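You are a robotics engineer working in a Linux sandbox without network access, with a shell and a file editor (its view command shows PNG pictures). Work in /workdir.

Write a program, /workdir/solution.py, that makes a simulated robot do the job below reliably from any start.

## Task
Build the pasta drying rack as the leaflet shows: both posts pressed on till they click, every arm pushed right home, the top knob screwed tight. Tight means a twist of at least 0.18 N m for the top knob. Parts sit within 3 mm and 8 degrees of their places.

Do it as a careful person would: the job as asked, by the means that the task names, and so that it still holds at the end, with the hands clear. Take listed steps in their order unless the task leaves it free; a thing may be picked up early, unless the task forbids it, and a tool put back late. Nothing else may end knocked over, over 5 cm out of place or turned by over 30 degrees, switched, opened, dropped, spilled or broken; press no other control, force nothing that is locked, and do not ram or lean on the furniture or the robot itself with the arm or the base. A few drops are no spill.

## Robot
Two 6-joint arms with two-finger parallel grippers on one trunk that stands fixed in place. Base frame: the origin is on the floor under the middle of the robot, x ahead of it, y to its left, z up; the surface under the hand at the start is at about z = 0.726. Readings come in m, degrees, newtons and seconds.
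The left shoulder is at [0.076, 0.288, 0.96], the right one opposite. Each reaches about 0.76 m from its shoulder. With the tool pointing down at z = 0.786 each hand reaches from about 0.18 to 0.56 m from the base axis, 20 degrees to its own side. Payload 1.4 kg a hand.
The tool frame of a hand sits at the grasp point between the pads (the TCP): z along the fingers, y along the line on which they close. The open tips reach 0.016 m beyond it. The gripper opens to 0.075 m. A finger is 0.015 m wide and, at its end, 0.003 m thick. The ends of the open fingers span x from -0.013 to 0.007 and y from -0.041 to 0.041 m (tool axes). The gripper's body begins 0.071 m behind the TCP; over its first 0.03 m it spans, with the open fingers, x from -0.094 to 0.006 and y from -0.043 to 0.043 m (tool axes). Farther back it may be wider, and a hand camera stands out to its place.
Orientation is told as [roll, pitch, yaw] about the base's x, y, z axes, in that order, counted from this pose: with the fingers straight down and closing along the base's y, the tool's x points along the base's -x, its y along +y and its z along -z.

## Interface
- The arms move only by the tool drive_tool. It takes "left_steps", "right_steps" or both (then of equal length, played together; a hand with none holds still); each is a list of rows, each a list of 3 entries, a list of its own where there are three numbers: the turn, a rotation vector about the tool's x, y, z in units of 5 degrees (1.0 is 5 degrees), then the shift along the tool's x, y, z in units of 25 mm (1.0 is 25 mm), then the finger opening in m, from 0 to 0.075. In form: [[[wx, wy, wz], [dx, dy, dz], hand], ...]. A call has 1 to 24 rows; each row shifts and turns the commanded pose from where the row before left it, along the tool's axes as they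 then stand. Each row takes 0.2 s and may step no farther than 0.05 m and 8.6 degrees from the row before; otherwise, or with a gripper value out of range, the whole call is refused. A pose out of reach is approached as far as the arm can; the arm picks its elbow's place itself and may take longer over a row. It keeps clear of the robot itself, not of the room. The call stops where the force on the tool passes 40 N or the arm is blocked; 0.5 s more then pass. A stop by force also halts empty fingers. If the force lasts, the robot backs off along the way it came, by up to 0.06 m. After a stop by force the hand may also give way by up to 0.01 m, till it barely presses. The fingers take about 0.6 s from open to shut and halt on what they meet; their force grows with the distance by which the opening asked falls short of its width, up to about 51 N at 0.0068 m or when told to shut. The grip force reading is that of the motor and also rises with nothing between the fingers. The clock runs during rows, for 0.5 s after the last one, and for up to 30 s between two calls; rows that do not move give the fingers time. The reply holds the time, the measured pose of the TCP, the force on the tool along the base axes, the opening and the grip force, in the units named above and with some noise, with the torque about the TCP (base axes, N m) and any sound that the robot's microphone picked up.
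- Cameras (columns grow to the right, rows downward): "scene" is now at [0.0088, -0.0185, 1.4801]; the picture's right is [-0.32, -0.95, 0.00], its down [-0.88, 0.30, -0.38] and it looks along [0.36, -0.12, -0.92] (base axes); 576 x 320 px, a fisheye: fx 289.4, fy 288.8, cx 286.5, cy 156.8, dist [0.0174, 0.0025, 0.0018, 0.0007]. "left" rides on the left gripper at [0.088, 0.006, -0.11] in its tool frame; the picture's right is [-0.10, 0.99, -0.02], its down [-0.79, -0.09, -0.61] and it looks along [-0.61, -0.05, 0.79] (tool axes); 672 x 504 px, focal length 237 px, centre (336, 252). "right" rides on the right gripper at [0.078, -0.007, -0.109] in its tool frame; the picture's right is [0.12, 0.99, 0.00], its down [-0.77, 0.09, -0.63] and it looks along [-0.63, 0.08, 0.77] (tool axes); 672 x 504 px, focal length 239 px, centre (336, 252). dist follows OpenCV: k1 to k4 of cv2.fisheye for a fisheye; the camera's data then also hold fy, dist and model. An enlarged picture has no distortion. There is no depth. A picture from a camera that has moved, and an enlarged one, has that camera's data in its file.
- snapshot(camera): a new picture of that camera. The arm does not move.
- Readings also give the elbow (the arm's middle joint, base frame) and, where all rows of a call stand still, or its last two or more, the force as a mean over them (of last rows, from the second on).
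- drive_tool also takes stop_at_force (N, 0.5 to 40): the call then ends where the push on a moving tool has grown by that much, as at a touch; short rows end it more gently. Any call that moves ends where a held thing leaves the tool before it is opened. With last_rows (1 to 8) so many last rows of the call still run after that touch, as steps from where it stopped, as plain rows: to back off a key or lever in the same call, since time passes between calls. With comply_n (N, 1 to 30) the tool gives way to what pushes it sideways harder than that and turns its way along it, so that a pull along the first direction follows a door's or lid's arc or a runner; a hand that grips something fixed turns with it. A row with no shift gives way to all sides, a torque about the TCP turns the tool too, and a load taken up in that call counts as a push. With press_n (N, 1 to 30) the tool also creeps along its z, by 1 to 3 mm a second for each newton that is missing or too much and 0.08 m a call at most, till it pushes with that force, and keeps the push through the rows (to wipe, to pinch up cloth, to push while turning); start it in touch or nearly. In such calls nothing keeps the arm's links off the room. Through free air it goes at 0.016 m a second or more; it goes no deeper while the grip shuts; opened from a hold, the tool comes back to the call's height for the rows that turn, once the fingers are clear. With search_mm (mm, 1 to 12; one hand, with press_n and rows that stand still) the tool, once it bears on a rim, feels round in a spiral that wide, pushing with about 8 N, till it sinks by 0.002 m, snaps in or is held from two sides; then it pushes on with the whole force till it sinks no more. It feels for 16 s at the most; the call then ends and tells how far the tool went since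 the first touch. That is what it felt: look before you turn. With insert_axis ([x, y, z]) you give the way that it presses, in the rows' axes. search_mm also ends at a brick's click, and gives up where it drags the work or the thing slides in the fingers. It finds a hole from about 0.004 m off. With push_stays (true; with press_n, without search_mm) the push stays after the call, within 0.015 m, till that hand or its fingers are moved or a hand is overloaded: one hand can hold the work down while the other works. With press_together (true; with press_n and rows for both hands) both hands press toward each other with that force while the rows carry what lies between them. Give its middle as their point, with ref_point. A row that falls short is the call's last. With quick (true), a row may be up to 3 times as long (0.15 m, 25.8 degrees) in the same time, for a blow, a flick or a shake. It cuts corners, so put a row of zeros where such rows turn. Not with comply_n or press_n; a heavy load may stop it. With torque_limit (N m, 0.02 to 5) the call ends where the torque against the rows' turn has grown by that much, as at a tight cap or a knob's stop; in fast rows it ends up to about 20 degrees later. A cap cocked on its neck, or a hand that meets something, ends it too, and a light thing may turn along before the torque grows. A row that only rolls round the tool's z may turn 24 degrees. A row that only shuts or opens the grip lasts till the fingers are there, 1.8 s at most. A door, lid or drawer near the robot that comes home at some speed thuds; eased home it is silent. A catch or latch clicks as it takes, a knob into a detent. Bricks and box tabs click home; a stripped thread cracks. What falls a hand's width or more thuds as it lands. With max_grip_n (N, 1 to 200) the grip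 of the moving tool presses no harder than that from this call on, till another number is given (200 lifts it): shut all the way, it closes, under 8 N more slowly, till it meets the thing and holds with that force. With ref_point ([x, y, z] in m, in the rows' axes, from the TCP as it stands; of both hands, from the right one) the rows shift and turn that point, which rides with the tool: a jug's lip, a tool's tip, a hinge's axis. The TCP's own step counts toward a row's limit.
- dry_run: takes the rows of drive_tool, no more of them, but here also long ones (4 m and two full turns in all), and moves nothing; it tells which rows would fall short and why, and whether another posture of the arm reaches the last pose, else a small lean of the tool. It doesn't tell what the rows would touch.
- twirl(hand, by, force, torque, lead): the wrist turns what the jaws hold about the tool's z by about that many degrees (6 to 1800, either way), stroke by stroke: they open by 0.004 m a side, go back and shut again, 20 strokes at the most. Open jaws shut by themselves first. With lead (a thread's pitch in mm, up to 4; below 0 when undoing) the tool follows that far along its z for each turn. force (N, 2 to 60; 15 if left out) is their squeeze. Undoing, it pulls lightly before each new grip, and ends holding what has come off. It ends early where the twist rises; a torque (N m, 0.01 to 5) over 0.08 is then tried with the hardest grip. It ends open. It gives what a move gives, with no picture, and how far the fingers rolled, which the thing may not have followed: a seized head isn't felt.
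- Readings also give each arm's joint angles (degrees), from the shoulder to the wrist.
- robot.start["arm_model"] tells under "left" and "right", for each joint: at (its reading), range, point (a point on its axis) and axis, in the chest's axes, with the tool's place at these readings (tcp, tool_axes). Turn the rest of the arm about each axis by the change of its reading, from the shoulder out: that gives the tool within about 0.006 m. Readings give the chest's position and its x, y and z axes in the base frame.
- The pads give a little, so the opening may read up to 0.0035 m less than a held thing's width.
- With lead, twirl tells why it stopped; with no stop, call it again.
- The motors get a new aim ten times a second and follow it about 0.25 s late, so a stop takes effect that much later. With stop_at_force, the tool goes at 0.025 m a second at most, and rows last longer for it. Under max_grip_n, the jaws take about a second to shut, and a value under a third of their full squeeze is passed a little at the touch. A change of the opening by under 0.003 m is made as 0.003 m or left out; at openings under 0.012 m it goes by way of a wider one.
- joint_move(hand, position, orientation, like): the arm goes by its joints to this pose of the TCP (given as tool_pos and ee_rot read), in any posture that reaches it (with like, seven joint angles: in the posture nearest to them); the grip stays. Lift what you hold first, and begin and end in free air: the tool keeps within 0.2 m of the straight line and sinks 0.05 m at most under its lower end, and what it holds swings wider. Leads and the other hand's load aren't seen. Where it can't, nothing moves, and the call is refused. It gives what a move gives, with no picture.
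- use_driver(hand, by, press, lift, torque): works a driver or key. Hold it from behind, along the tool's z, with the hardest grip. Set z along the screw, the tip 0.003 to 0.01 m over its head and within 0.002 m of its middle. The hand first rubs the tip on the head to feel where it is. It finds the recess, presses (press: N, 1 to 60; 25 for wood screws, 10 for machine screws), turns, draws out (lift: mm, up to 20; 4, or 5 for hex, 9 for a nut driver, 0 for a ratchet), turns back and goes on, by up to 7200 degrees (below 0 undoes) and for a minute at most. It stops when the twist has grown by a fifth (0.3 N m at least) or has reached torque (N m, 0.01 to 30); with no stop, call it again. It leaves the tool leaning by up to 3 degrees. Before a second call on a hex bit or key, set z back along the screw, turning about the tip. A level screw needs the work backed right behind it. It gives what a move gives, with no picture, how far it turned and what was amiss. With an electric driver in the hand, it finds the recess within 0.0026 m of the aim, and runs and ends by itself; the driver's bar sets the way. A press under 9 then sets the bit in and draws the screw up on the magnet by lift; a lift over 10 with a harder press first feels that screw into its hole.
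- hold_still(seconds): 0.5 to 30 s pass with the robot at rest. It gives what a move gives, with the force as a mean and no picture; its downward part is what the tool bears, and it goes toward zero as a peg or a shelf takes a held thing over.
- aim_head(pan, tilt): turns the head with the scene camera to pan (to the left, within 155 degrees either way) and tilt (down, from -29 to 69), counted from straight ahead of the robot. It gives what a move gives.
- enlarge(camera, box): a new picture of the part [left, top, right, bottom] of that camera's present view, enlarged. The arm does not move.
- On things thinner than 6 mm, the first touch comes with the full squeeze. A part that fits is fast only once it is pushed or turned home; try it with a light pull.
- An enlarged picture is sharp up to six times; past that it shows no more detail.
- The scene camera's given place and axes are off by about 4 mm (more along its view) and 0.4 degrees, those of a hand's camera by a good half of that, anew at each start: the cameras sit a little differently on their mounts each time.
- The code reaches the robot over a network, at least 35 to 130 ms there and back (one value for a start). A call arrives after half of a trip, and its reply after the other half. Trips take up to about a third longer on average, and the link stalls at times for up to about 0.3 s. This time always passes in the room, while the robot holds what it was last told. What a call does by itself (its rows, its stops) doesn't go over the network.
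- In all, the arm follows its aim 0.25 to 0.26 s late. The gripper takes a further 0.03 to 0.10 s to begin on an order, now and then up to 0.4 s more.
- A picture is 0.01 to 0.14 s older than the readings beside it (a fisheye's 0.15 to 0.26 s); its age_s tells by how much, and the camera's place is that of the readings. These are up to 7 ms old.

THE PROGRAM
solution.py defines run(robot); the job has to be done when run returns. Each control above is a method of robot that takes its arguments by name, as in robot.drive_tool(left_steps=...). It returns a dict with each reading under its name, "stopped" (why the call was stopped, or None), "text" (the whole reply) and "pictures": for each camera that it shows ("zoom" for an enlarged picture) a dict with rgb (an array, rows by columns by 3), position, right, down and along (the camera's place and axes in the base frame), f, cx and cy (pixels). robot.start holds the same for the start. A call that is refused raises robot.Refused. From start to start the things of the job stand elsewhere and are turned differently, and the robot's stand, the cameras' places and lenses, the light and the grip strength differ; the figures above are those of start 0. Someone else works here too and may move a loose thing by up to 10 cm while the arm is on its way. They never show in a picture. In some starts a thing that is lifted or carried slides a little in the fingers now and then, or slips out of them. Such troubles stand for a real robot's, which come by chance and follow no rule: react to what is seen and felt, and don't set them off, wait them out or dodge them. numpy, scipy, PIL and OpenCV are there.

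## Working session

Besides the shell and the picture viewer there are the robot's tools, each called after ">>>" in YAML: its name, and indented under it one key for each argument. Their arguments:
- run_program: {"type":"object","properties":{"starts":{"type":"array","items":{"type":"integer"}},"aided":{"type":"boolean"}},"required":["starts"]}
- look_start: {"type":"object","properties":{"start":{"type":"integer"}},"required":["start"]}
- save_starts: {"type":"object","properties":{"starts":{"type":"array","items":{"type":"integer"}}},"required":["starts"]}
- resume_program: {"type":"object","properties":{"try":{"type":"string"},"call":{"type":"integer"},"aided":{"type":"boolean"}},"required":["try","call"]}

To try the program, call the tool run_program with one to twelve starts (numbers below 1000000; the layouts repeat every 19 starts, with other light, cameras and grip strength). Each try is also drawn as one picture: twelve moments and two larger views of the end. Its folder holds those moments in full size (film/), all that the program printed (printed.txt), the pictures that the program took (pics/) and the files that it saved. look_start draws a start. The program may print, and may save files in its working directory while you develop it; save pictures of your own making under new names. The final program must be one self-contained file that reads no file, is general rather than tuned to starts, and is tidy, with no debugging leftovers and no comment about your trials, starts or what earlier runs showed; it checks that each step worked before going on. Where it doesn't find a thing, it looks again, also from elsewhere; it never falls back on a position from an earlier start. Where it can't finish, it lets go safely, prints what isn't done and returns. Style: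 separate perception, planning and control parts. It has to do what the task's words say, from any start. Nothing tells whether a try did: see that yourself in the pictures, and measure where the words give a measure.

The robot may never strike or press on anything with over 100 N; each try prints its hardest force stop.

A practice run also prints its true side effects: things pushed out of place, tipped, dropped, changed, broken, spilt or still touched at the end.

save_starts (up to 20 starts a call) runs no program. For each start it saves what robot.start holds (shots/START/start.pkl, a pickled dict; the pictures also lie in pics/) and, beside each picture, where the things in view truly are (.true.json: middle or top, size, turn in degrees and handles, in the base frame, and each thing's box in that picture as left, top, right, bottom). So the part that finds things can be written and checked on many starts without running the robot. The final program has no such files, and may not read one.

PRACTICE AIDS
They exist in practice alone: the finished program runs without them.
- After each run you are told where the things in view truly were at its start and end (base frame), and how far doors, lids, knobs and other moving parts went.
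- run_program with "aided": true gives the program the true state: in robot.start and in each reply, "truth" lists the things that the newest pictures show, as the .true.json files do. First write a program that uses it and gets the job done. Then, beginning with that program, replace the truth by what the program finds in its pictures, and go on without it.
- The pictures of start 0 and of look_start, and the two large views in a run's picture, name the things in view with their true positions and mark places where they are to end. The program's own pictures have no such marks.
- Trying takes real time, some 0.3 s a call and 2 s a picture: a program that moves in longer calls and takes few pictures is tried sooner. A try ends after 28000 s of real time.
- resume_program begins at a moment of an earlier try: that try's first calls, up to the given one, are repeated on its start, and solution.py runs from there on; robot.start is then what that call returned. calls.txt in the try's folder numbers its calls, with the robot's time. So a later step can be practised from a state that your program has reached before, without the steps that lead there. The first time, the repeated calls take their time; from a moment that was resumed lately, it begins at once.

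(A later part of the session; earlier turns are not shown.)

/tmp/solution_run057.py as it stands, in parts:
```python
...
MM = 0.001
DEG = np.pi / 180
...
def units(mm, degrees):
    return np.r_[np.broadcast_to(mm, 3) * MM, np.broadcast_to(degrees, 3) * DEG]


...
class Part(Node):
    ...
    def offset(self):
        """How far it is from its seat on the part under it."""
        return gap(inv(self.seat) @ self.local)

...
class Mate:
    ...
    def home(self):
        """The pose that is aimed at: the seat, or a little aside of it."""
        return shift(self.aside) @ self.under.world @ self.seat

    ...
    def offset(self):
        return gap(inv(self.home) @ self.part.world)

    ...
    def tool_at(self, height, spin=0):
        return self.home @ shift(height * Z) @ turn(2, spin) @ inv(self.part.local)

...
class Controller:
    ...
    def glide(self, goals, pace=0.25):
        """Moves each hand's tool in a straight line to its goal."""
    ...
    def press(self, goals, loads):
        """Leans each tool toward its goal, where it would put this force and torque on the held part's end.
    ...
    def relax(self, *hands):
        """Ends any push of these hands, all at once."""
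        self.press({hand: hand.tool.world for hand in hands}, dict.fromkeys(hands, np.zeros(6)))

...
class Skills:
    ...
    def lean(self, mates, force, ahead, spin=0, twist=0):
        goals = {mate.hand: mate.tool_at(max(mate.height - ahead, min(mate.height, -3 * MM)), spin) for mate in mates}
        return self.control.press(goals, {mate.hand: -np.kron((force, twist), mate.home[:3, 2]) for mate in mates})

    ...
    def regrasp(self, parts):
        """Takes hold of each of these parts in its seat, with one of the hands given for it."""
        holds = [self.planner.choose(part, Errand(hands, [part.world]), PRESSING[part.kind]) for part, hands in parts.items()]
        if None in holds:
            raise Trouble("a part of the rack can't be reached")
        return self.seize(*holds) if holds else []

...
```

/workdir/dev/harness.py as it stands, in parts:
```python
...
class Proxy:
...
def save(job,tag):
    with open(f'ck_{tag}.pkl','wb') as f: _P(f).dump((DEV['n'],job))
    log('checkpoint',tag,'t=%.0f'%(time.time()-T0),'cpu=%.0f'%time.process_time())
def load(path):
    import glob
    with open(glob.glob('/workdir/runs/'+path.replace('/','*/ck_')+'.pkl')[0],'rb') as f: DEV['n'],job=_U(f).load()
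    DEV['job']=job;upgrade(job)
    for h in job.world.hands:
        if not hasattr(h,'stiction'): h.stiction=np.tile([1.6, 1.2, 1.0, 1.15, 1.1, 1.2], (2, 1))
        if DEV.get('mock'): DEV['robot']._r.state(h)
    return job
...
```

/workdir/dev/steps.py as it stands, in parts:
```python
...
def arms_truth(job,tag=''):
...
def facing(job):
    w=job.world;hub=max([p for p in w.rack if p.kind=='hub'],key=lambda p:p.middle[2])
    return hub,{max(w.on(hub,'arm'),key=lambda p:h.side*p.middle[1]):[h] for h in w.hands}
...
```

```bash
cd /workdir && W=200 dev/lg 060 | head -150
```

```text
#347 hold arm left 0.8 121.8 tilt 210 29 [0.362 0.024 0.924]
#349 hold arm right 1.0 121.8 tilt 210 29 [0.331 -0.141 0.924]
#354 rack 0.92(647)/0.96(632)/0.95(955) [347.3 -58.4 756.3] lon0.6 arm0.4 arm0.9 arm0.7 arm0.4 hub0.1
#357 take arm (([-0.8, 0.1, -0.3, 0. , 0. , 0.1]), 0.0106) (([0.4, -1. , 0.1, 0.2, 0.2, -0.3]), 0.0103)
#357 checkpoint held t=22 cpu=1
#358 TRUTH held [0.35, -0.065, 0.918] 0 @138 r84.3 y0.5 z6 a0 t7 e25 | @78 r83.5 y1.4 z6 a1 t9 e26 | @-40 r84.4 y2.0 z5 a3 t23 e25 | @-102 r84.9 y-0.3 z6 a0 t29 e28
#359 lean 0 True [1.2 -0.3 1.6 0.1 -0.4 5.7] [0.3 -0.1 1.7 0.3 -0.3 5.5] [-6.77 0.14 -0.19] [3.43 -2.11 1.28]
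#360 TRUTH before twist 6 [0.349, -0.066, 0.918] 0 @138 r84.3 y0.5 z6 a0 t8 e25 | @78 r84.7 y0.6 z6 a0 t6 e25 | @-39 r84.4 y3.4 z5 a3 t23 e25 | @-101 r84.7 y0.6 z6 a0 t34 e27
#361 lean 0 True [-1. 0.3 1.3 -0.2 0.3 -5.3] [0.3 0.6 1.5 -0.2 0. -5.2] [5.97 -0.48 0.83] [-4.37 3.04 -1.16]
#362 TRUTH before twist -6 [0.349, -0.065, 0.918] 1 @135 r84.9 y-0.1 z5 a0 t7 e23 | @78 r84.6 y3.6 z6 a3 t12 e26 | @-41 r84.2 y3.5 z7 a3 t23 e28 | @-101 r83.7 y3.3 z6 a3 t23 e26
#363 lean 0 True [-0.6 -0.1 2. 0.1 0.1 -0.5] [-0. -0.9 1.1 0.2 0. -0.4] [-5.79 0.17 0.06] [4.11 -2.2 0.62]
#364 TRUTH before twist 0 [0.349, -0.065, 0.918] 1 @138 r84.3 y0.5 z7 a0 t8 e26 | @78 r83.7 y0.4 z7 a0 t8 e25 | @-40 r84.4 y2.0 z4 a2 t22 e24 | @-102 r84.9 y-0.3 z6 a1 t28 e27
#365 lean 2.4000000000000004 True [-0.6 0.9 0.3 0.3 -0. -0.3] [0.1 -0.8 0.6 0.1 0. -0.2] [-5.65 3. -0.14] [-1.97 -4.11 0.28]
#366 lean 4.199999999999999 True [-0.3 0.3 -0. 0.1 -0. -0.3] [0.3 -0.6 0.6 0.1 -0. -0.3] [3.72 5.77 2.51] [-3.79 -6.28 0.9 ]
#367 lean 6 True [-0.2 0.2 -0.2 0.1 -0. -0.2] [0.2 -0.3 0.6 0.2 -0. -0.3] [-2.34 7.35 0.63] [-4.11 -7.74 -0.23]
#368 TRUTH F6 [0.349, -0.065, 0.918] 0 @137 r84.2 y-0.9 z6 a0 t8 e25 | @77 r84.0 y-0.6 z6 a0 t8 e25 | @-40 r84.4 y2.0 z5 a2 t23 e25 | @-101 r84.7 y0.6 z6 a1 t28 e27
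#369 lean 3.0 True [-0.2 -0. 0.2 0. 0. -0.1] [0.1 -0.4 0.9 0.1 0. -0.2] [-3.74 3.3 0.2 ] [-3.37 -1.58 -0.82]
#370 lean 0 True [-0.2 -0.1 0.9 0. -0. -0.2] [0.1 -0.1 1. 0.1 0. -0.1] [-0.61 0.75 0.22] [-3.62 0.66 0.42]
#371 lean 0 True [0.5 -1.2 1.7 0.1 -0.2 4.9] [-0.1 -0.3 1.5 0.3 0.1 5.4] [-6.17 0.66 0.15] [3.52 -2.94 1.1 ]
#372 TRUTH F6 twist 6 [0.349, -0.066, 0.918] 1 @138 r84.3 y0.5 z7 a0 t8 e27 | @77 r84.0 y-0.6 z7 a0 t5 e25 | @-40 r85.1 y2.6 z4 a2 t23 e24 | @-101 r84.7 y0.6 z6 a0 t33 e27
#373 lean 0 True [-1.3 0.6 1. -0.3 0.5 -5.3] [-0.1 1. 1.8 -0. 0. -5.2] [5.85 -1.15 0.78] [-4.37 3.54 -1.48]
#374 TRUTH F6 twist -6 [0.349, -0.065, 0.918] 1 @137 r84.2 y0.6 z4 a0 t7 e22 | @78 r84.7 y2.1 z6 a2 t11 e26 | @-40 r84.3 y3.4 z7 a3 t23 e29 | @-100 r84.5 y3.1 z6 a2 t23 e26
#375 lean 0 True [-0.6 -0.1 1.6 0.1 0.1 -0.4] [-0.2 -0.1 1.7 0.1 0.2 -0.3] [-6.34 0.32 0.63] [4.5 -1.74 0.54]
#376 TRUTH F6 twist 0 [0.349, -0.065, 0.918] 1 @137 r83.5 y-0.1 z8 a0 t8 e27 | @78 r83.7 y0.4 z7 a0 t7 e26 | @-40 r85.1 y2.6 z4 a2 t22 e23 | @-101 r85.7 y0.8 z6 a1 t28 e27
#377 lean 4.0 True [-0.8 0.4 -0.1 0.1 0.1 -0.1] [-0.1 0.1 1. 0.2 -0.2 -0.4] [-1.8 4.83 -0.03] [2.18 -6.29 0.15]
#378 lean 7.0 True [-0.8 0.4 -0.4 -0. 0. -0.1] [-0.2 -0.1 0.7 0.2 -0.1 -0.4] [0.37 8.76 0.68] [-0.41 -8.41 0.81]
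#379 lean 10 True [-0.6 0.2 -0.9 -0.1 0. 0.1] [-0.1 -0.1 0.7 0.1 -0.1 -0.3] [-1.28 11.89 0.63] [-3.02 -11.95 0.65]
#380 TRUTH F10 [0.349, -0.065, 0.918] 1 @137 r83.5 y-0.1 z8 a0 t8 e28 | @78 r83.7 y0.4 z7 a1 t7 e26 | @-40 r85.1 y2.6 z4 a2 t22 e23 | @-101 r84.7 y0.6 z6 a1 t28 e28
#381 lean 5.0 True [-0.7 0.2 0.2 -0. 0. -0. ] [-0.3 0. 1. 0.1 -0.1 -0.1] [-3.42 5.53 -0.26] [-1.08 -5.1 0.67]
#382 lean 0 True [-0.6 0.3 0.7 -0. 0.1 -0. ] [-0.1 1. 1.7 0.1 0. 0.2] [-3.38 0.85 -0.08] [-1.11 0.55 -0.01]
#383 lean 0 True [-0.5 -1.1 1. 0. -0.1 4.8] [-0.6 -0. 2. 0.1 0.1 5.6] [-6.34 0.78 -0.05] [3.85 -2.54 1.1 ]
#384 TRUTH F10 twist 6 [0.349, -0.066, 0.918] 1 @137 r83.5 y-0.1 z8 a0 t8 e28 | @77 r84.0 y-0.6 z7 a0 t6 e26 | @-40 r85.1 y2.6 z3 a2 t22 e22 | @-101 r84.7 y0.6 z6 a1 t33 e28
#385 lean 0 True [-1.5 0.7 0.5 -0.3 0.4 -5.2] [0. 1.6 2.2 -0.1 0.1 -5.4] [5.89 -0.12 0.51] [-3.79 3.1 -1.13]
#386 TRUTH F10 twist -6 [0.349, -0.065, 0.918] 1 @138 r84.3 y0.5 z5 a0 t7 e23 | @78 r84.7 y0.6 z6 a1 t11 e26 | @-40 r85.1 y2.6 z7 a2 t23 e28 | @-100 r84.5 y1.6 z6 a1 t23 e26
#387 lean 0 True [-0.4 -0.3 1.6 -0.1 0. -0.9] [-0.7 -0.2 2.7 0.1 0.1 -0.3] [-6.14 1.07 -0.24] [3.94 -3.2 1.17]
#388 TRUTH F10 twist 0 [0.349, -0.066, 0.918] 1 @137 r84.2 y-0.9 z8 a0 t8 e28 | @78 r84.7 y0.6 z7 a1 t8 e26 | @-39 r84.4 y3.4 z4 a2 t22 e23 | @-101 r85.7 y0.8 z6 a1 t27 e27
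#389 lean 5.6000000000000005 True [-0.9 0.6 -0.4 0.1 -0.1 -0.5] [-0.3 0. 1.9 -0. 0. -0. ] [-5.08 5.14 -0.08] [0.31 -6.49 0.26]
#390 lean 9.799999999999999 True [-0.7 0.2 -0.8 -0. -0.1 -0.4] [0.1 0. 1. -0.1 -0. 0.1] [-3.02 10.94 -0.21] [-0.3 -11.96 0.92]
#391 lean 14 True [-1. -0. -1.4 -0.1 -0.1 -0.4] [0. 0.5 0.7 0. 0. -0. ] [-2.26 15.06 -0.15] [-0.35 -16.01 2.26]
#392 TRUTH F14 [0.349, -0.066, 0.918] 1 @137 r85.0 y-0.2 z8 a0 t8 e28 | @78 r84.7 y0.6 z7 a1 t7 e26 | @-39 r84.4 y3.4 z3 a3 t22 e22 | @-101 r83.5 y1.4 z6 a1 t28 e28
#393 lean 7.0 True [-1. 0.5 -0.5 0. -0. -0.3] [-0.1 0.3 1. -0. 0. -0. ] [-5.34 6.31 0.21] [0.1 -6.36 0.56]
#394 lean 0 True [-0.7 -0.2 1.2 -0.1 -0.1 -0.2] [-0.1 0.8 1.7 0.1 0.1 -0.1] [-5.34 0.22 0.17] [2.52 -1.53 0.75]
#395 lean 0 True [-0.6 -0.7 1.3 0.1 -0. 5.1] [-0.4 -0.3 2.5 0.1 0.1 5.6] [-6.76 -0.48 0.01] [4.32 -2.4 0.86]
#396 TRUTH F14 twist 6 [0.349, -0.067, 0.918] 1 @138 r84.3 y0.5 z8 a0 t8 e28 | @78 r84.7 y0.6 z7 a0 t6 e26 | @-39 r84.4 y3.4 z3 a3 t22 e22 | @-101 r83.7 y0.4 z6 a1 t33 e28
#397 lean 0 True [-1.7 1.9 0.9 -0.1 0.6 -5.3] [-0.2 1.2 2.4 -0.1 0.1 -5.1] [5.8 -0.43 0.43] [-3.75 3.23 -1.91]
#398 TRUTH F14 twist -6 [0.349, -0.065, 0.918] 1 @138 r85.0 y-0.3 z4 a0 t7 e22 | @79 r84.5 y0.1 z6 a0 t11 e25 | @-39 r83.8 y2.6 z7 a2 t23 e28 | @-100 r84.5 y0.1 z6 a0 t23 e27
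#399 lean 0 True [-0.7 0.6 2. 0. 0.1 -0.5] [-0.3 0.1 2.8 0. 0.1 -0.3] [-6.42 0.9 0.29] [3.94 -2.6 1.04]
#400 TRUTH F14 twist 0 [0.349, -0.065, 0.919] 2 @138 r83.6 y-0.2 z7 a0 t8 e28 | @78 r83.7 y-1.0 z6 a-1 t7 e26 | @-39 r84.5 y1.9 z2 a2 t22 e21 | @-101 r86.7 y-0.5 z5 a0 t27 e27
#401 lean 7.2 True [-1. 1.8 -0.6 0.3 0.1 -0.1] [-0.3 -0.3 1.4 -0.2 0.1 0.1] [-4.83 6.56 -0.04] [1.69 -7.45 0.47]
#402 lean 12.6 True [-0.8 0.9 -1.3 0.1 -0.1 -0.1] [-0.1 0. 1.4 0.3 0.1 -0.3] [1.34 13.96 1.45] [1.48 -15.37 1.99]
#403 lean 18 True [-0.9 -0.2 -2.1 -0.1 0. -0.2] [0. 0.3 1.2 0.2 0. -0.1] [-1.89 19.25 0.48] [-6.28 -17.33 -0.75]
#404 TRUTH F18 [0.349, -0.066, 0.918] 2 @138 r85.0 y-0.3 z8 a0 t8 e28 | @79 r84.5 y0.1 z7 a-1 t7 e26 | @-39 r84.5 y1.9 z3 a2 t22 e22 | @-101 r83.7 y-1.0 z6 a0 t27 e28
#405 lean 9.0 True [-1. 1.2 -1. 0.1 0.1 0. ] [-0.5 0. 1.4 0. 0.2 0.2] [-4.01 9.77 0.19] [-4.91 -6.51 -1.88]
#406 lean 0 True [-1.1 1.2 -0.5 0.1 0. 0.2] [-0.6 -0.1 1.3 0.1 0.2 -0. ] [-3.11 2.35 0.67] [-2.13 0.12 -0.06]
#407 lean 0 True [-0.5 -1. 0.7 -0.1 -0.2 5.2] [-0.4 0.3 2.3 0.3 -0. 5.9] [-6.66 1.3 -0.09] [3.41 -3.42 1.27]
#408 TRUTH F18 twist 6 [0.349, -0.067, 0.918] 2 @138 r84.3 y-0.9 z8 a0 t8 e29 | @78 r84.7 y-0.9 z7 a-1 t6 e26 | @-38 r84.6 y3.3 z3 a2 t22 e22 | @-101 r83.7 y-1.0 z6 a-1 t33 e28
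#409 lean 0 True [-1.3 1.2 0.3 -0.3 0.3 -5.1] [-0.3 2.1 2.6 -0. 0.2 -5.3] [6.01 -0.43 0.46] [-4.26 3.29 -1.78]
#410 TRUTH F18 twist -6 [0.349, -0.066, 0.918] 1 @139 r84.4 y0.5 z5 a0 t7 e23 | @79 r84.5 y0.1 z6 a0 t11 e26 | @-38 r84.6 y3.3 z7 a3 t23 e28 | @-100 r84.3 y1.1 z6 a0 t22 e26
#411 lean 0 True [-0.5 -0.6 1. 0. -0.1 -0.3] [-0.6 0.3 3. 0.1 0.3 0.1] [-6.59 0.9 0.03] [4.29 -2.83 0.89]
#412 TRUTH F18 twist 0 [0.349, -0.066, 0.918] 1 @138 r83.6 y-0.2 z8 a0 t8 e28 | @78 r83.7 y-1.0 z7 a-1 t7 e26 | @-39 r85.2 y2.5 z3 a2 t22 e22 | @-101 r85.7 y-0.7 z6 a0 t28 e27
#413 lean 8.8 True [-0.9 -0.1 -1.5 -0. -0.1 -0.2] [-0.3 0.7 1.5 -0. 0.2 0.4] [1.26 8.71 1.51] [-1.81 -8.31 -1.02]
#414 lean 15.399999999999999 True [-0.7 -0.7 -2.4 -0.3 -0.1 0.1] [0.1 0.9 1.6 0. 0.1 0.4] [1.46 16.67 1.97] [-2.82 -15.63 0.1 ]
#415 lean 22 True [-0.7 -1.7 -2.9 -0.2 -0. -0.6] [0.4 0.5 1.5 0. 0.1 0.2] [-0.41 21.44 0.63] [-6.36 -20.57 -1.51]
#416 TRUTH F22 [0.349, -0.066, 0.918] 1 @138 r84.3 y0.5 z7 a0 t8 e26 | @78 r83.7 y0.4 z7 a0 t7 e26 | @-39 r84.4 y3.4 z4 a3 t22 e24 | @-100 r84.5 y1.6 z6 a1 t28 e27
#417 lean 11.0 True [-0.9 -0. -1.5 0.3 -0. -0.6] [0.1 0.2 1.7 -0. 0.1 0.2] [-1.04 10.48 0.14] [-3.98 -8.15 -2.54]
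#418 lean 0 True [-0.7 -0.2 0. 0.1 0. -0.2] [-0.5 0.8 2.6 0.1 0.2 0.1] [-3.19 0.87 0.24] [-1.85 1.12 -2.38]
#419 lean 0 True [-0.6 -0.8 1.2 0.1 -0.3 5.2] [-0.8 0.6 3.3 0.1 0.2 5.6] [-6.33 0.57 0.12] [4.05 -2.51 1.62]
#420 TRUTH F22 twist 6 [0.349, -0.067, 0.918] 1 @138 r84.3 y-0.9 z8 a0 t8 e28 | @78 r84.7 y-0.9 z7 a-1 t6 e26 | @-38 r84.6 y3.3 z3 a3 t22 e22 | @-101 r84.7 y-0.9 z6 a0 t33 e28
#421 lean 0 True [-1.2 1.6 0.8 -0.2 0.4 -5.4] [-0.3 1.8 3.1 -0.1 0.3 -5.4] [5.83 -0.58 0.45] [-4.13 2.99 -1.75]
#422 TRUTH F22 twist -6 [0.349, -0.065, 0.918] 1 @139 r84.4 y0.5 z5 a0 t7 e22 | @79 r84.5 y0.1 z6 a0 t11 e25 | @-38 r84.6 y3.3 z7 a3 t23 e27 | @-100 r85.5 y0.3 z6 a0 t22 e26
#423 lean 0 True [-0.6 0.1 1.7 0.1 -0. -0.3] [-0.5 0.5 3.9 0. 0. -0.3] [-6.31 0.56 -0.02] [4.04 -3.11 1.07]
#424 TRUTH F22 twist 0 [0.349, -0.065, 0.919] 2 @139 r83.7 y1.2 z7 a0 t8 e28 | @78 r83.7 y-1.0 z6 a-1 t7 e26 | @-38 r84.6 y3.3 z2 a3 t22 e22 | @-101 r87.7 y-0.3 z5 a0 t27 e27
#425 lean 10.4 True [-0.8 1.1 -1.1 0.2 0.1 -0.3] [-0.4 0.3 1.7 -0.4 0.1 0.3] [-4.48 9.68 0.05] [1.94 -10.07 0.64]
#426 lean 18.2 True [-0.7 0.3 -2.2 0.1 -0. -0.3] [-0.2 0.4 1.5 -0.2 0.1 0.4] [2.29 19.27 0.83] [0.59 -19.05 0.7 ]
#427 lean 26 True [-0.7 -2.4 -3.2 -0.6 0. -0.3] [0.1 1. 1. -0.2 0. 0.4] [3.66 26.96 1.5 ] [-1.8 -27.51 1.96]
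#428 TRUTH F26 [0.349, -0.066, 0.918] 1 @139 r84.4 y0.5 z8 a0 t8 e28 | @78 r84.7 y-0.9 z7 a-1 t7 e26 | @-38 r84.6 y3.3 z3 a3 t22 e22 | @-100 r84.5 y0.1 z6 a0 t28 e28
#429 lean 13.0 True [-0.9 0.5 -1.5 0. 0.1 -0. ] [-0.6 0.4 1.5 -0.1 0.2 0.2] [-1.55 12.66 -0.05] [0.5 -12.52 0.63]
#430 lean 0 True [-1.1 1.2 -0.6 0. 0.1 0.4] [-0.7 0.6 1.7 -0. 0.2 0. ] [0.13 2.93 0.55] [3. -2.74 0.72]
#431 lean 0 True [-0.6 -0.8 0.6 -0.2 -0.2 5.1] [-0.7 0.9 2.8 0.2 0.1 5.7] [-6.25 0.85 0.29] [3.85 -2.66 1.12]
#432 TRUTH F26 twist 6 [0.349, -0.067, 0.918] 2 @139 r84.4 y0.5 z8 a0 t8 e29 | @78 r84.7 y-0.9 z7 a-1 t6 e26 | @-38 r84.6 y3.3 z3 a3 t22 e22 | @-100 r84.5 y0.1 z6 a-1 t33 e28
#433 lean 0 True [-1.3 1.6 0.1 0. 0.5 -5.6] [-0.4 1.6 3.2 0.1 0.2 -5.4] [6.19 -0.58 0.31] [-4.14 3.23 -1.55]
#434 TRUTH F26 twist -6 [0.349, -0.066, 0.918] 1 @139 r84.4 y0.5 z5 a0 t7 e22 | @79 r84.5 y0.1 z6 a0 t11 e26 | @-38 r84.6 y3.3 z6 a3 t23 e27 | @-100 r84.5 y0.1 z6 a0 t22 e26
#435 lean 0 True [-0.7 0.4 0.5 0.1 0. -0.4] [-0.6 0.5 4. 0.1 -0.1 -0.6] [-6.25 1.19 -0.09] [3.88 -2.5 1.1 ]
#436 TRUTH F26 twist 0 [0.349, -0.066, 0.918] 1 @139 r84.4 y0.5 z8 a0 t8 e27 | @78 r84.7 y-0.9 z7 a-1 t7 e26 | @-38 r84.6 y3.3 z4 a3 t22 e23 | @-101 r86.7 y-0.5 z6 a0 t27 e28
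#437 PULL 0 True [-0.8 0. 1.6 0.1 -0. -0.1] [-0.6 1.8 5.5 0.1 0.1 0.6] [-6.34 -0.26 -0.05] [4.23 -0.15 1.41]
#438 TRUTH 0 [0.349, -0.066, 0.918] 1 @139 r84.4 y0.5 z8 a0 t8 e28 | @78 r84.7 y-0.9 z7 a-1 t7 e26 | @-38 r84.6 y3.3 z4 a3 t22 e23 | @-101 r86.7 y-0.5 z6 a0 t28 e28
#439 PULL 1 True [-1.1 -0.3 1.9 0. 0.2 -0.2] [-0.3 1.9 7.2 0.1 0.1 0.7] [3.12 -1.55 1.66] [-1.23 2.75 0.41]
#440 TRUTH 1 [0.349, -0.066, 0.918] 1 @139 r84.4 y0.5 z7 a0 t8 e27 | @78 r84.7 y-0.9 z6 a-1 t7 e25 | @-38 r84.6 y3.3 z4 a3 t22 e23 | @-101 r88.6 y-0.1 z6 a0 t28 e27
#441 PULL 2 True [-0.5 -0.1 2.3 0.1 0.2 -0.2] [-0.3 1.3 10.3 0.1 -0. 0.4] [-1.99 -1.81 0.33] [-2.9 3.08 -0.03]
#442 TRUTH 2 [0.349, -0.066, 0.918] 1 @138 r85.0 y-0.3 z7 a0 t8 e26 | @78 r84.7 y-0.9 z6 a-1 t7 e25 | @-38 r84.6 y3.3 z4 a3 t22 e24 | @-101 r91.8 y-0.5 z7 a0 t28 e28
#443 PULL 3 True [0.3 -0.2 5.3 -0.2 -0. 0.1] [8.3 0.2 18.6 0.6 -1.7 -0.4] [-3.03 -2.31 -0.56] [-3.61 2.71 -0.01]
#444 TRUTH 3 [0.35, -0.063, 0.918] 0 @138 r85.0 y-0.3 z6 a0 t7 e25 | @79 r84.5 y0.1 z6 a-1 t7 e25 | @-38 r84.6 y3.3 z5 a3 t22 e25 | @-102 r104.3 y-2.1 z0 a-1 t27 e31
```

```bash
cd /workdir && cat dev/lg dev/mk dev/lt; ls runs | tail -30; grep -n "" runs/054_start258/printed.txt | sed -n 1,5p; ls runs/054_start258 | head -40
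```

```text
#!/bin/sh
# dev/lg RUN [extra grep -v pattern]
grep -v " tap ${2:+\\|$2}" /workdir/runs/$1*/dev.txt | sed 's/np.float64//g;s/array//g;s/  */ /g;s/\[ /[/g' | cut -c1-${W:-190}
#!/bin/sh
cd /workdir; cat src/[a-z]_*.py dev/base.py dev/harness.py dev/steps.py ${1:-dev/t.py} > solution.py; python -m py_compile solution.py
#!/bin/sh
# log with only the two facing arms in the truth lines
W=400 /workdir/dev/lg $1 | grep -v snapshot | sed -E 's/@(1[2-7][0-9]|-?[1-5]?[0-9]|-1[2-7][0-9]) [^|]*\|? ?//g' | cut -c1-170
054_start259
054_start261
054_start265
055_start247
055_start252
055_start255
055_start260
055_start262
055_start263
055_start264
055_start268
055_start270
055_start275
055_start277
055_start284
057_start285
057_start286
057_start287
057_start288
057_start289
057_start291
057_start294
057_start298
057_start299
057_start300
057_start301
057_start302
058_start258
059_start258
060_start258
1:#525 Trouble: the hub isn't where it was
2:#560 Trouble: the hub isn't where it was
3:#1238 undone: 
calls.txt
ck_cal.pkl
ck_end.pkl
ck_hub11.pkl
ck_hub3.pkl
ck_knob18.pkl
ck_long2.pkl
ck_pair13.pkl
ck_pair15.pkl
ck_pair17.pkl
ck_pair5.pkl
ck_pair7.pkl
ck_pair9.pkl
ck_shor10.pkl
ck_trouble525.pkl
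ck_trouble560.pkl
dev.txt
f0064_000_0.jpg
f0080_001_0.jpg
f0084_002_0.jpg
f0096_003_0.jpg
f0096_003_1.jpg
f0102_004_0.jpg
f0102_004_1.jpg
f0108_005_0.jpg
f0108_005_1.jpg
f0116_006_0.jpg
f0116_006_1.jpg
f0130_007_0.jpg
f0130_007_1.jpg
f0135_008_0.jpg
f0147_009_0.jpg
f0147_009_1.jpg
f0151_010_0.jpg
f0151_010_1.jpg
f0157_011_0.jpg
f0157_011_1.jpg
f0163_012_0.jpg
f0163_012_1.jpg
f0177_013_0.jpg
```

```bash
cd /workdir && W=200 dev/lg 054_start258 | awk -F'[# ]' '$2>=200 && $2<=350'
```

```text
#201 look 0.94(151)/0.95(543) 0.99(35)/0.95(54) [-0.7 1.2 40.6 0.2 -0.4 0.2] doubt 0.23 [332.1 -66.5 756.1]
#209 look 0.95(120)/0.95(544) 1.00(38)/0.92(48) [0.7 1.6 17.7 -0. -0.7 -0.2] doubt 0.24 [332.4 -66.2 756.1]
#214 look 0.98(118)/0.95(543) 0.99(40)/0.90(46) [-0.5 -0.1 17.2 -0.2 -0.5 -0.6] doubt 0.25 [332.3 -66.4 756.1]
#215 creep [2.4 0. 14.6 -0.3 0.1 0.1]
#216 creep [1.2 0.3 13.3 -0. 0.5 0. ]
#217 lean 0.0 True [0.4 1.3 11.7 -0.1 -0. 0.2] [-4.04 3.59 -1.8 ]
#218 lean 0.75 True [0.1 0.9 8.6 0.1 -0.1 0.2] [-4.44 4.39 -2.21]
#219 lean 0 True [-0.4 0.7 9. 0. -0. 0.2] [-1.78 1.47 -0.46]
#221 look 0.87(111)/0.95(545) 0.99(33)/1.00(30) [0.2 0.3 9.1 -0.3 -0. 0.1] doubt 0.77 [332.4 -66.5 756.1]
#223 look 0.93(149)/0.93(533) 0.97(27)/0.88(25) [2.2 0. 40.5 -0.3 -1.5 -0.2] doubt 0.26 [332.5 -66.4 756.2]
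#227 look 0.94(107)/0.94(532) 1.00(26)/0.78(24) [-0.8 -0.6 18.8 -0.2 -0. 0.2] doubt 0.27 [332.2 -66.5 756.2]
#230 look 0.94(111)/0.94(533) 1.00(26)/0.78(22) [0.5 0.2 17.6 0.1 0.1 0. ] doubt 0.27 [332.3 -66.4 756.2]
#231 creep [-0. -0.1 15.6 0.1 -0.1 0.5]
#232 creep [0.3 0.5 14.5 0.2 0.2 0.4]
#233 creep [0. -0.4 12.9 -0. 0.4 0.3]
#234 lean 0.0 True [0.7 -0.3 10.6 0.1 0.1 -0.1] [-3.7 -3.52 -2.43]
#235 lean 0 True [0.5 -0.4 10.8 0.1 0. -0.2] [-3.35 -2.74 -3.44]
#237 look 0.90(106)/0.95(531) 0.99(17)/1.00(5) [1.1 0.1 10.8 0. 0.1 -0.1] doubt 0.72 [332.1 -66.5 756.3]
#238 lean 3.5999999999999996 True [1.4 0.9 8.7 -0.2 -0.1 0.2] [1.1 -0.5 10.4 0.2 -0.4 -0.3] [-4.15 7. -2.64] [-4.56 -6.32 -2.6 ]
#239 lean 7.800000000000001 True [1.5 0.8 8.6 -0.3 -0.2 0.3] [1. -0.7 10.4 0.1 -0.4 -0.3] [-3.5 11.54 -2.58] [-1.21 -9.58 0. ]
#240 lean 12 True [2.6 0.2 9.1 -0.2 -0.4 10. ] [1. 0.2 8.8 0.5 -0.2 9.6] [-5.16 13.63 -2.17] [2.54 -10.84 2.76]
#241 lean 12 True [1.5 0.6 5.9 -0.4 0.3 -9.3] [1.4 0.2 8.3 0.5 -0.3 -10. ] [7.48 9.46 2.17] [-7.42 -11.47 -2.72]
#242 lean 13 True [2.3 1.4 5.5 0.1 -0.3 9.3] [-0.6 1.1 6.3 0.8 0.1 9.6] [-4.49 14.35 -2.69] [2.45 -11.75 3.61]
#243 lean 13 True [1.5 0.1 3.6 -0.6 -0. -9.1] [-0.3 0.9 5.4 0.5 0.2 -9.8] [7.16 10.89 2.68] [-8.23 -13.01 -1.61]
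#244 lean 14 True [2. 0.3 3.2 0.3 -0.3 9.7] [-1.4 1. 3.2 0.9 0.4 10.1] [-4.95 15.63 -2.04] [1.76 -12.94 4.38]
#245 lean 14 True [1.3 -0.9 1.4 -0.7 -0.1 -9.6] [-2.2 0.6 2.2 0.4 0.2 -9.9] [7.65 12.03 3.5 ] [-7.63 -13.62 -0.95]
#246 lean 15 True [1.9 -1.2 1.7 0.2 -0.3 9.5] [-2.5 1.5 -1.4 0.9 0.5 9.7] [-5.05 16.84 -2.41] [1.47 -13.91 4.54]
#247 lean 15 True [0.8 -2.9 0.8 -1.2 -0.2 -9.4] [-2.3 0.3 -1.2 0.1 0. -9.9] [7.94 13.21 4.07] [-8.96 -15.2 0.3 ]
#248 lean 16 True [1.2 -1.5 1.6 -0.1 -0.3 9.2] [-1. 1.6 -2. 1.1 -0.2 9.7] [-4.31 18.31 -1.79] [1.22 -15.36 4.97]
#249 lean 16 True [0. -2.8 0.9 -1.3 -0.1 -9.5] [-1.8 0.7 -2. 0.3 -0.1 -9.7] [7.98 13.92 3.94] [-8.72 -15.74 -0.03]
#250 lean 16 True [0.9 -1.7 1.5 -0.1 -0.2 9.3] [0.1 2. -3.1 1. -0.3 10.1] [-5.03 17.44 -1.36] [1.81 -14.64 4.36]
#251 lean 16 True [0.2 -3.4 0.5 -1.2 -0.2 -9.5] [-1.6 1. -2.5 0.7 0.2 -9.8] [8.08 14.11 3.83] [-9.01 -15.22 -0.93]
#252 lean 12.8 True [0.9 -2.3 1.4 -0.3 0. -0.7] [-1.8 1.9 -3.6 0.8 0.3 0.2] [-4.38 13.76 -2.23] [2.61 -11.56 4.36]
#253 lean 6.4 True [0.4 -1.7 1.4 -0.1 -0.1 -0.2] [-1.6 1.6 -4. 0.5 0.3 0.2] [-4.62 8.85 -2.81] [-2.68 -8.3 1.34]
#254 lean 0 True [-0.6 -1.5 1.2 -0. -0. -0.2] [-1.8 1.9 -4.1 0.2 0.4 0.4] [3.38 -1.49 0.77] [-2.83 -2.9 0.13]
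#259 rack 0.90(673)/0.90(770)/0.93(614) [335.2 -65.1 756.3] lon0.6 arm-0.2(0.97,0.88,33) arm0.5(0.93,0.88,31) hub0.3
#263 pair True [0. 0.3 -0.2 0.2 -0.4 -0. ] [0.1 0.1 0.5 0.2 -0.2 0. ]
#263 checkpoint pair5 t=1315 cpu=144
#263 face 58.41552406905767 [10.466 4.239 -0. ]
#263 hold hub left 0.1 17.5 tilt 140 72 [0.335 -0.065 0.918]
#267 rack 0.90(669)/0.94(495) [335.5 -65. 756.2] lon0.5 arm-0.2 arm0.7 hub0.2
#270 take hub (([0.5, 0.4, -0.4, -0.1, 0.3, 0. ]), 0.0536)
#276 rack 0.92(539)/0.85(220) [345. -59.9 756.2] lon0.5 arm0.5 arm0.7 hub0.0
#278 face 1.1379018444292792 [0.849 -0.785 -0. ]
#278 hold arm left 0.8 98.6 tilt 240 29 [0.396 0.119 0.755]
#280 hold arm right 3.5 73.3 tilt 245 29 [0.344 -0.268 0.755]
#283 locate arm 0.98(126) 0.86(471) 0.98 [-2. 1.6 -0. 0.3 -0.1 0.1]
#284 locate arm 0.99(128) 0.94(515) 0.99 [2.1 -0.9 -0.4 -0.3 -0.2 0.2]
#286 take arm (([0.2, 0.5, -0.2, 0.2, 0.1, 0.2]), 0.0103) (([0.4, -1.2, -0.2, -0. , -0.2, 0.1]), 0.0103)
#288 in hand arm 0.93 [-0.7 0.2 2.1 0.4 -0.1 -0.2]
#289 in hand arm 0.95 [0.3 0.4 1. 0.1 -0.2 0.1]
#292 in hand arm 0.93 [-0.2 -0.1 0.6 -0. -0.1 -0. ]
#296 in hand arm 0.94 [-0.1 -0.2 0.3 -0.2 -0.1 0. ]
#298 look 0.96(158)/0.95(691) 0.98(33)/0.94(47) [1.8 4.7 37.9 0.4 -0.4 0.4] doubt 0.23 [344.8 -59.9 756.2]
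#303 look 0.93(114)/0.96(660) 1.00(33)/0.92(43) [0.1 -0.7 20.2 -0.6 -0.7 -0.6] doubt 0.23 [344.6 -60.2 756.2]
#304 creep [2.2 0.5 18.4 -0.2 -0.2 -0.2]
#305 creep [-0.2 -1.1 15.5 -0.2 0.7 -0.4]
#306 creep [0.2 -0.2 13.7 -0.3 0.2 -0.4]
#307 lean 0.0 True [0.7 0.9 12.7 -0.1 -0.3 -0.1] [-4.56 4.14 -2.22]
#308 lean 0.75 True [0.6 1.2 10.2 -0. -0.1 0.1] [-4.92 4.67 -2.42]
#309 lean 0 True [0.8 -0.6 12. -0.2 -0.1 0.1] [-5.79 2.75 -2.74]
#311 look 0.94(103)/0.95(661) 1.00(25)/1.00(27) [0.5 0.4 11.7 -1.2 -0. 0.3] doubt 0.75 [344.7 -60. 756.2]
#313 look 0.92(138)/0.94(654) 0.99(22)/0.85(19) [1.5 1.2 41.5 -0.8 -0.5 0.9] doubt 0.26 [344.5 -60. 756.2]
#317 look 0.92(116)/0.94(599) 0.99(26)/0.72(17) [0.3 -0.8 17.9 0.4 -0.2 0.4] doubt 0.25 [344.7 -59.9 756.3]
#321 look 0.92(117)/0.95(601) 0.99(26)/0.68(18) [0.1 -0.5 17.5 -0.1 -0.1 0.8] doubt 0.26 [344.6 -59.9 756.4]
#322 creep [0.1 1.1 14.9 0.3 0.4 0.7]
#323 creep [0.8 -0.2 12.3 0.2 0.8 0.2]
#324 lean 0.0 True [1.2 -0.5 10.7 0.2 -0.3 -0.2] [-3.8 -2.97 -2.87]
#325 lean 0 True [0.8 0.4 11.5 0.1 -0.1 -0.2] [-1.02 0.58 -1.62]
#327 look 0.93(113)/0.94(587) 0.97(20)/0.00(0) [0.8 -0.3 11.4 1.1 -0. -0.3] doubt 0.80 [344.7 -59.8 756.4]
#328 lean 3.5999999999999996 True [-0.5 -0.2 8.8 0.5 0.3 -0.1] [-0.3 -2.8 8.9 -0. 0.1 -0.6] [2.74 2.84 -0.14] [-4.91 -5.77 -2.94]
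#329 lean 7.800000000000001 True [1.3 -0.5 8.5 -0.2 -0.3 0.1] [1.1 -1.5 8.6 -0. -0.5 -0.3] [0.65 9.62 -0.35] [-6.66 -11.56 -1.34]
#330 lean 12 True [1.3 -1. 6.2 -0.1 0.1 9.8] [0.9 -2.3 3.8 0.1 0.3 9.2] [-4.6 13.15 -3.04] [2.15 -10.08 2.31]
#331 lean 12 True [0.3 -1.5 3.7 -0.4 0.1 -10. ] [1. -2.3 2.6 -0. 0. -10.6] [7.83 9.68 2.52] [-8.29 -11.69 -2.08]
#332 lean 13 True [0.7 -1.5 1.9 0.3 -0. 9.1] [0. -1.2 -2.2 0.4 0.5 9.5] [-4.51 14.98 -2.48] [2.29 -10.54 3.07]
#333 lean 13 True [-0.3 -1.2 1.2 -0.6 -0. -9.5] [-1. -1.4 -2.3 -0.2 -0.1 -9.7] [8.36 10.69 3.04] [-8.48 -13.07 -1.84]
#334 lean 14 True [0.6 -0.4 1.7 0.1 -0.4 9.7] [-0.3 0. -3. 0.5 -0.3 10. ] [-4.43 16.53 -1.93] [1.79 -12.62 4. ]
#335 lean 14 True [-0.2 -2. 0.5 -0.9 0. -9.9] [-0.7 -0.6 -1.8 0.3 -0.2 -9.9] [8.37 11.89 3.71] [-9.01 -13.71 -2.02]
#336 lean 12.0 True [0.3 -0.9 1.1 -0.2 -0.1 0.1] [-0.6 0.6 -2.5 0.5 0. -0.3] [-4.67 13.63 -2.15] [2.83 -10.34 3.46]
#337 lean 6.0 True [-0.6 -0.9 0.9 -0.1 0. -0. ] [-0.8 0.9 -2.8 0.4 0.2 0. ] [4.97 3.27 3.17] [2.39 -5.04 3.86]
#338 lean 0 True [-0.2 -0.9 1.4 -0.1 0. -0. ] [-0.8 1.2 -3.1 0.2 0.2 0.1] [2.23 -1.14 2.23] [-2.08 -2.27 1.26]
#343 rack 0.90(912)/0.93(863)/0.93(769) [347.1 -58.5 756.3] lon0.6 arm0.6 arm0.6(0.88,0.90,31) arm0.4(0.98,0.93,32) arm0.9 hub0.2
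#347 pair True [0.1 0.3 0.4 -0.1 -0.4 0. ] [0.1 0.1 0.6 0.3 -0.3 0. ]
#347 checkpoint pair7 t=1671 cpu=150
#347 face 60.54614552654144 [-1.512 -2.036 -0. ]
#347 hold hub left 0.1 17.5 tilt 140 72 [0.347 -0.059 0.918]
```

```bash
cd /workdir && cat >> dev/steps.py <<'EOF'
def tug(job,mates,tag,fs=(1,2,3,3)):
    s=job.skills;h0=np.array([m.height for m in mates])
    for f in fs:
        s.control.press({m.hand:m.tool_at(m.height+1*MM,m.offset[5]) for m in mates},{m.hand:np.r_[f*m.home[:3,2]*(1,1,0)-0.3*Z,0,0,0] for m in mates})
        r=job.link.reply;went=np.array([m.height for m in mates])-h0
        log('TUG',tag,f,(went/MM).round(1),*[np.array(r.get(m.hand.name+"_mean force",r[m.hand.name+"_force"])) for m in mates])
        if went.sum()>6*MM: break
    arms_truth(job,'tugged')
    s.control.relax(*(m.hand for m in mates))
    return went.sum()<=6*MM
EOF
cat > dev/x4.py <<'EOF'
def run(robot):
    Proxy(robot);job=load('054_start258/pair7');w=job.world;s=job.skills
    hub,two=facing(job)
    mates=s.regrasp(two);L,R=mates
    save(job,'held')
    arms_truth(job,'held')
    for h in (5,8,10.5):
        s.control.glide({R.hand:R.tool_at(h*MM)},0.1);log('out',(R.offset/units(1,1)).round(1));arms_truth(job,'out')
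    save(job,'out')
    for F in (0,1,2,4,6,8,10,12,14,16,18,20,22,24,26,28):
        s.lean(mates,F,1*MM)
        arms_truth(job,'F%d'%F)
    for share in (0.7,0.35,0): s.lean(mates,share*F,0)
    save(job,'in')
    if not tug(job,mates,'straight'): return
    for a in (2,4,6,8,10):
        for sp in (a,-a,0):
            s.lean(mates,0,0,sp*DEG);log('torque',*[m.hand.torque.round(2) for m in mates]);arms_truth(job,'twist %d'%sp)
        if not tug(job,mates,'twist%d'%a): return
EOF
dev/mk dev/x4.py
```

```text
(no output)
```

>>> resume_program:
  try: "054_start258"
  call: 347
  aided: true

```text
start 258: the program ran to its end; ended at 672 s after 57 calls; force stops 0; side effects: rack arm1 is still touched; rack arm7 is still touched; picture: runs/061_start258/film.png
truly, at the start (base frame, m): rack foot middle [0.336, -0.074, 0.757], turned 144.0 degrees; six-sided hub middle [0.578, -0.024, 0.75], turned 126.0 degrees; drying arm middle [0.396, 0.072, 0.755], turned 171.0 degrees; drying arm middle [0.402, 0.112, 0.755], turned 171.0 degrees; drying arm middle [0.409, 0.152, 0.755], turned 171.0 degrees; drying arm middle [0.415, 0.192, 0.755], turned 171.0 degrees; drying arm middle [0.421, 0.233, 0.755], turned 171.0 degrees; drying arm middle [0.427, 0.273, 0.755], turned 171.0 degrees; six-sided hub middle [0.495, -0.377, 0.753], turned 27.0 degrees; drying arm middle [0.35, -0.235, 0.755], turned -9.0 degrees; drying arm middle [0.344, -0.275, 0.755], turned 171.0 degrees; drying arm middle [0.338, -0.315, 0.755], turned 171.0 degrees; drying arm middle [0.332, -0.356, 0.755], turned 171.0 degrees; drying arm middle [0.326, -0.396, 0.755], turned 171.0 degrees; drying arm middle [0.32, -0.436, 0.755], turned 171.0 degrees; long post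 middle [0.493, -0.1, 0.754], turned -9.0 degrees
truly, at the end (base frame, m): rack foot middle [0.349, -0.063, 0.757], turned -162.0 degrees; six-sided hub middle [0.578, -0.024, 0.75], turned 125.0 degrees; drying arm middle [0.285, -0.007, 0.924], turned 138.0 degrees; drying arm middle [0.366, 0.02, 0.924], turned 78.0 degrees; drying arm middle [0.409, 0.152, 0.755], turned 171.0 degrees; drying arm middle [0.415, 0.192, 0.755], turned 171.0 degrees; drying arm middle [0.421, 0.233, 0.755], turned 171.0 degrees; drying arm middle [0.427, 0.273, 0.755], turned 171.0 degrees; six-sided hub middle [0.349, -0.063, 0.918], turned 139.0 degrees; drying arm middle [0.414, -0.117, 0.923], turned 141.0 degrees; drying arm middle [0.331, -0.152, 0.924], turned -101.0 degrees; drying arm middle [0.338, -0.315, 0.755], turned 171.0 degrees; drying arm middle [0.332, -0.356, 0.755], turned 171.0 degrees; drying arm middle [0.326, -0.396, 0.755], turned 171.0 degrees; drying arm middle [0.32, -0.436, 0.755], turned 171.0 degrees; long post middle [0.349, -0.063, 0.851], turned -44.0 degrees
```

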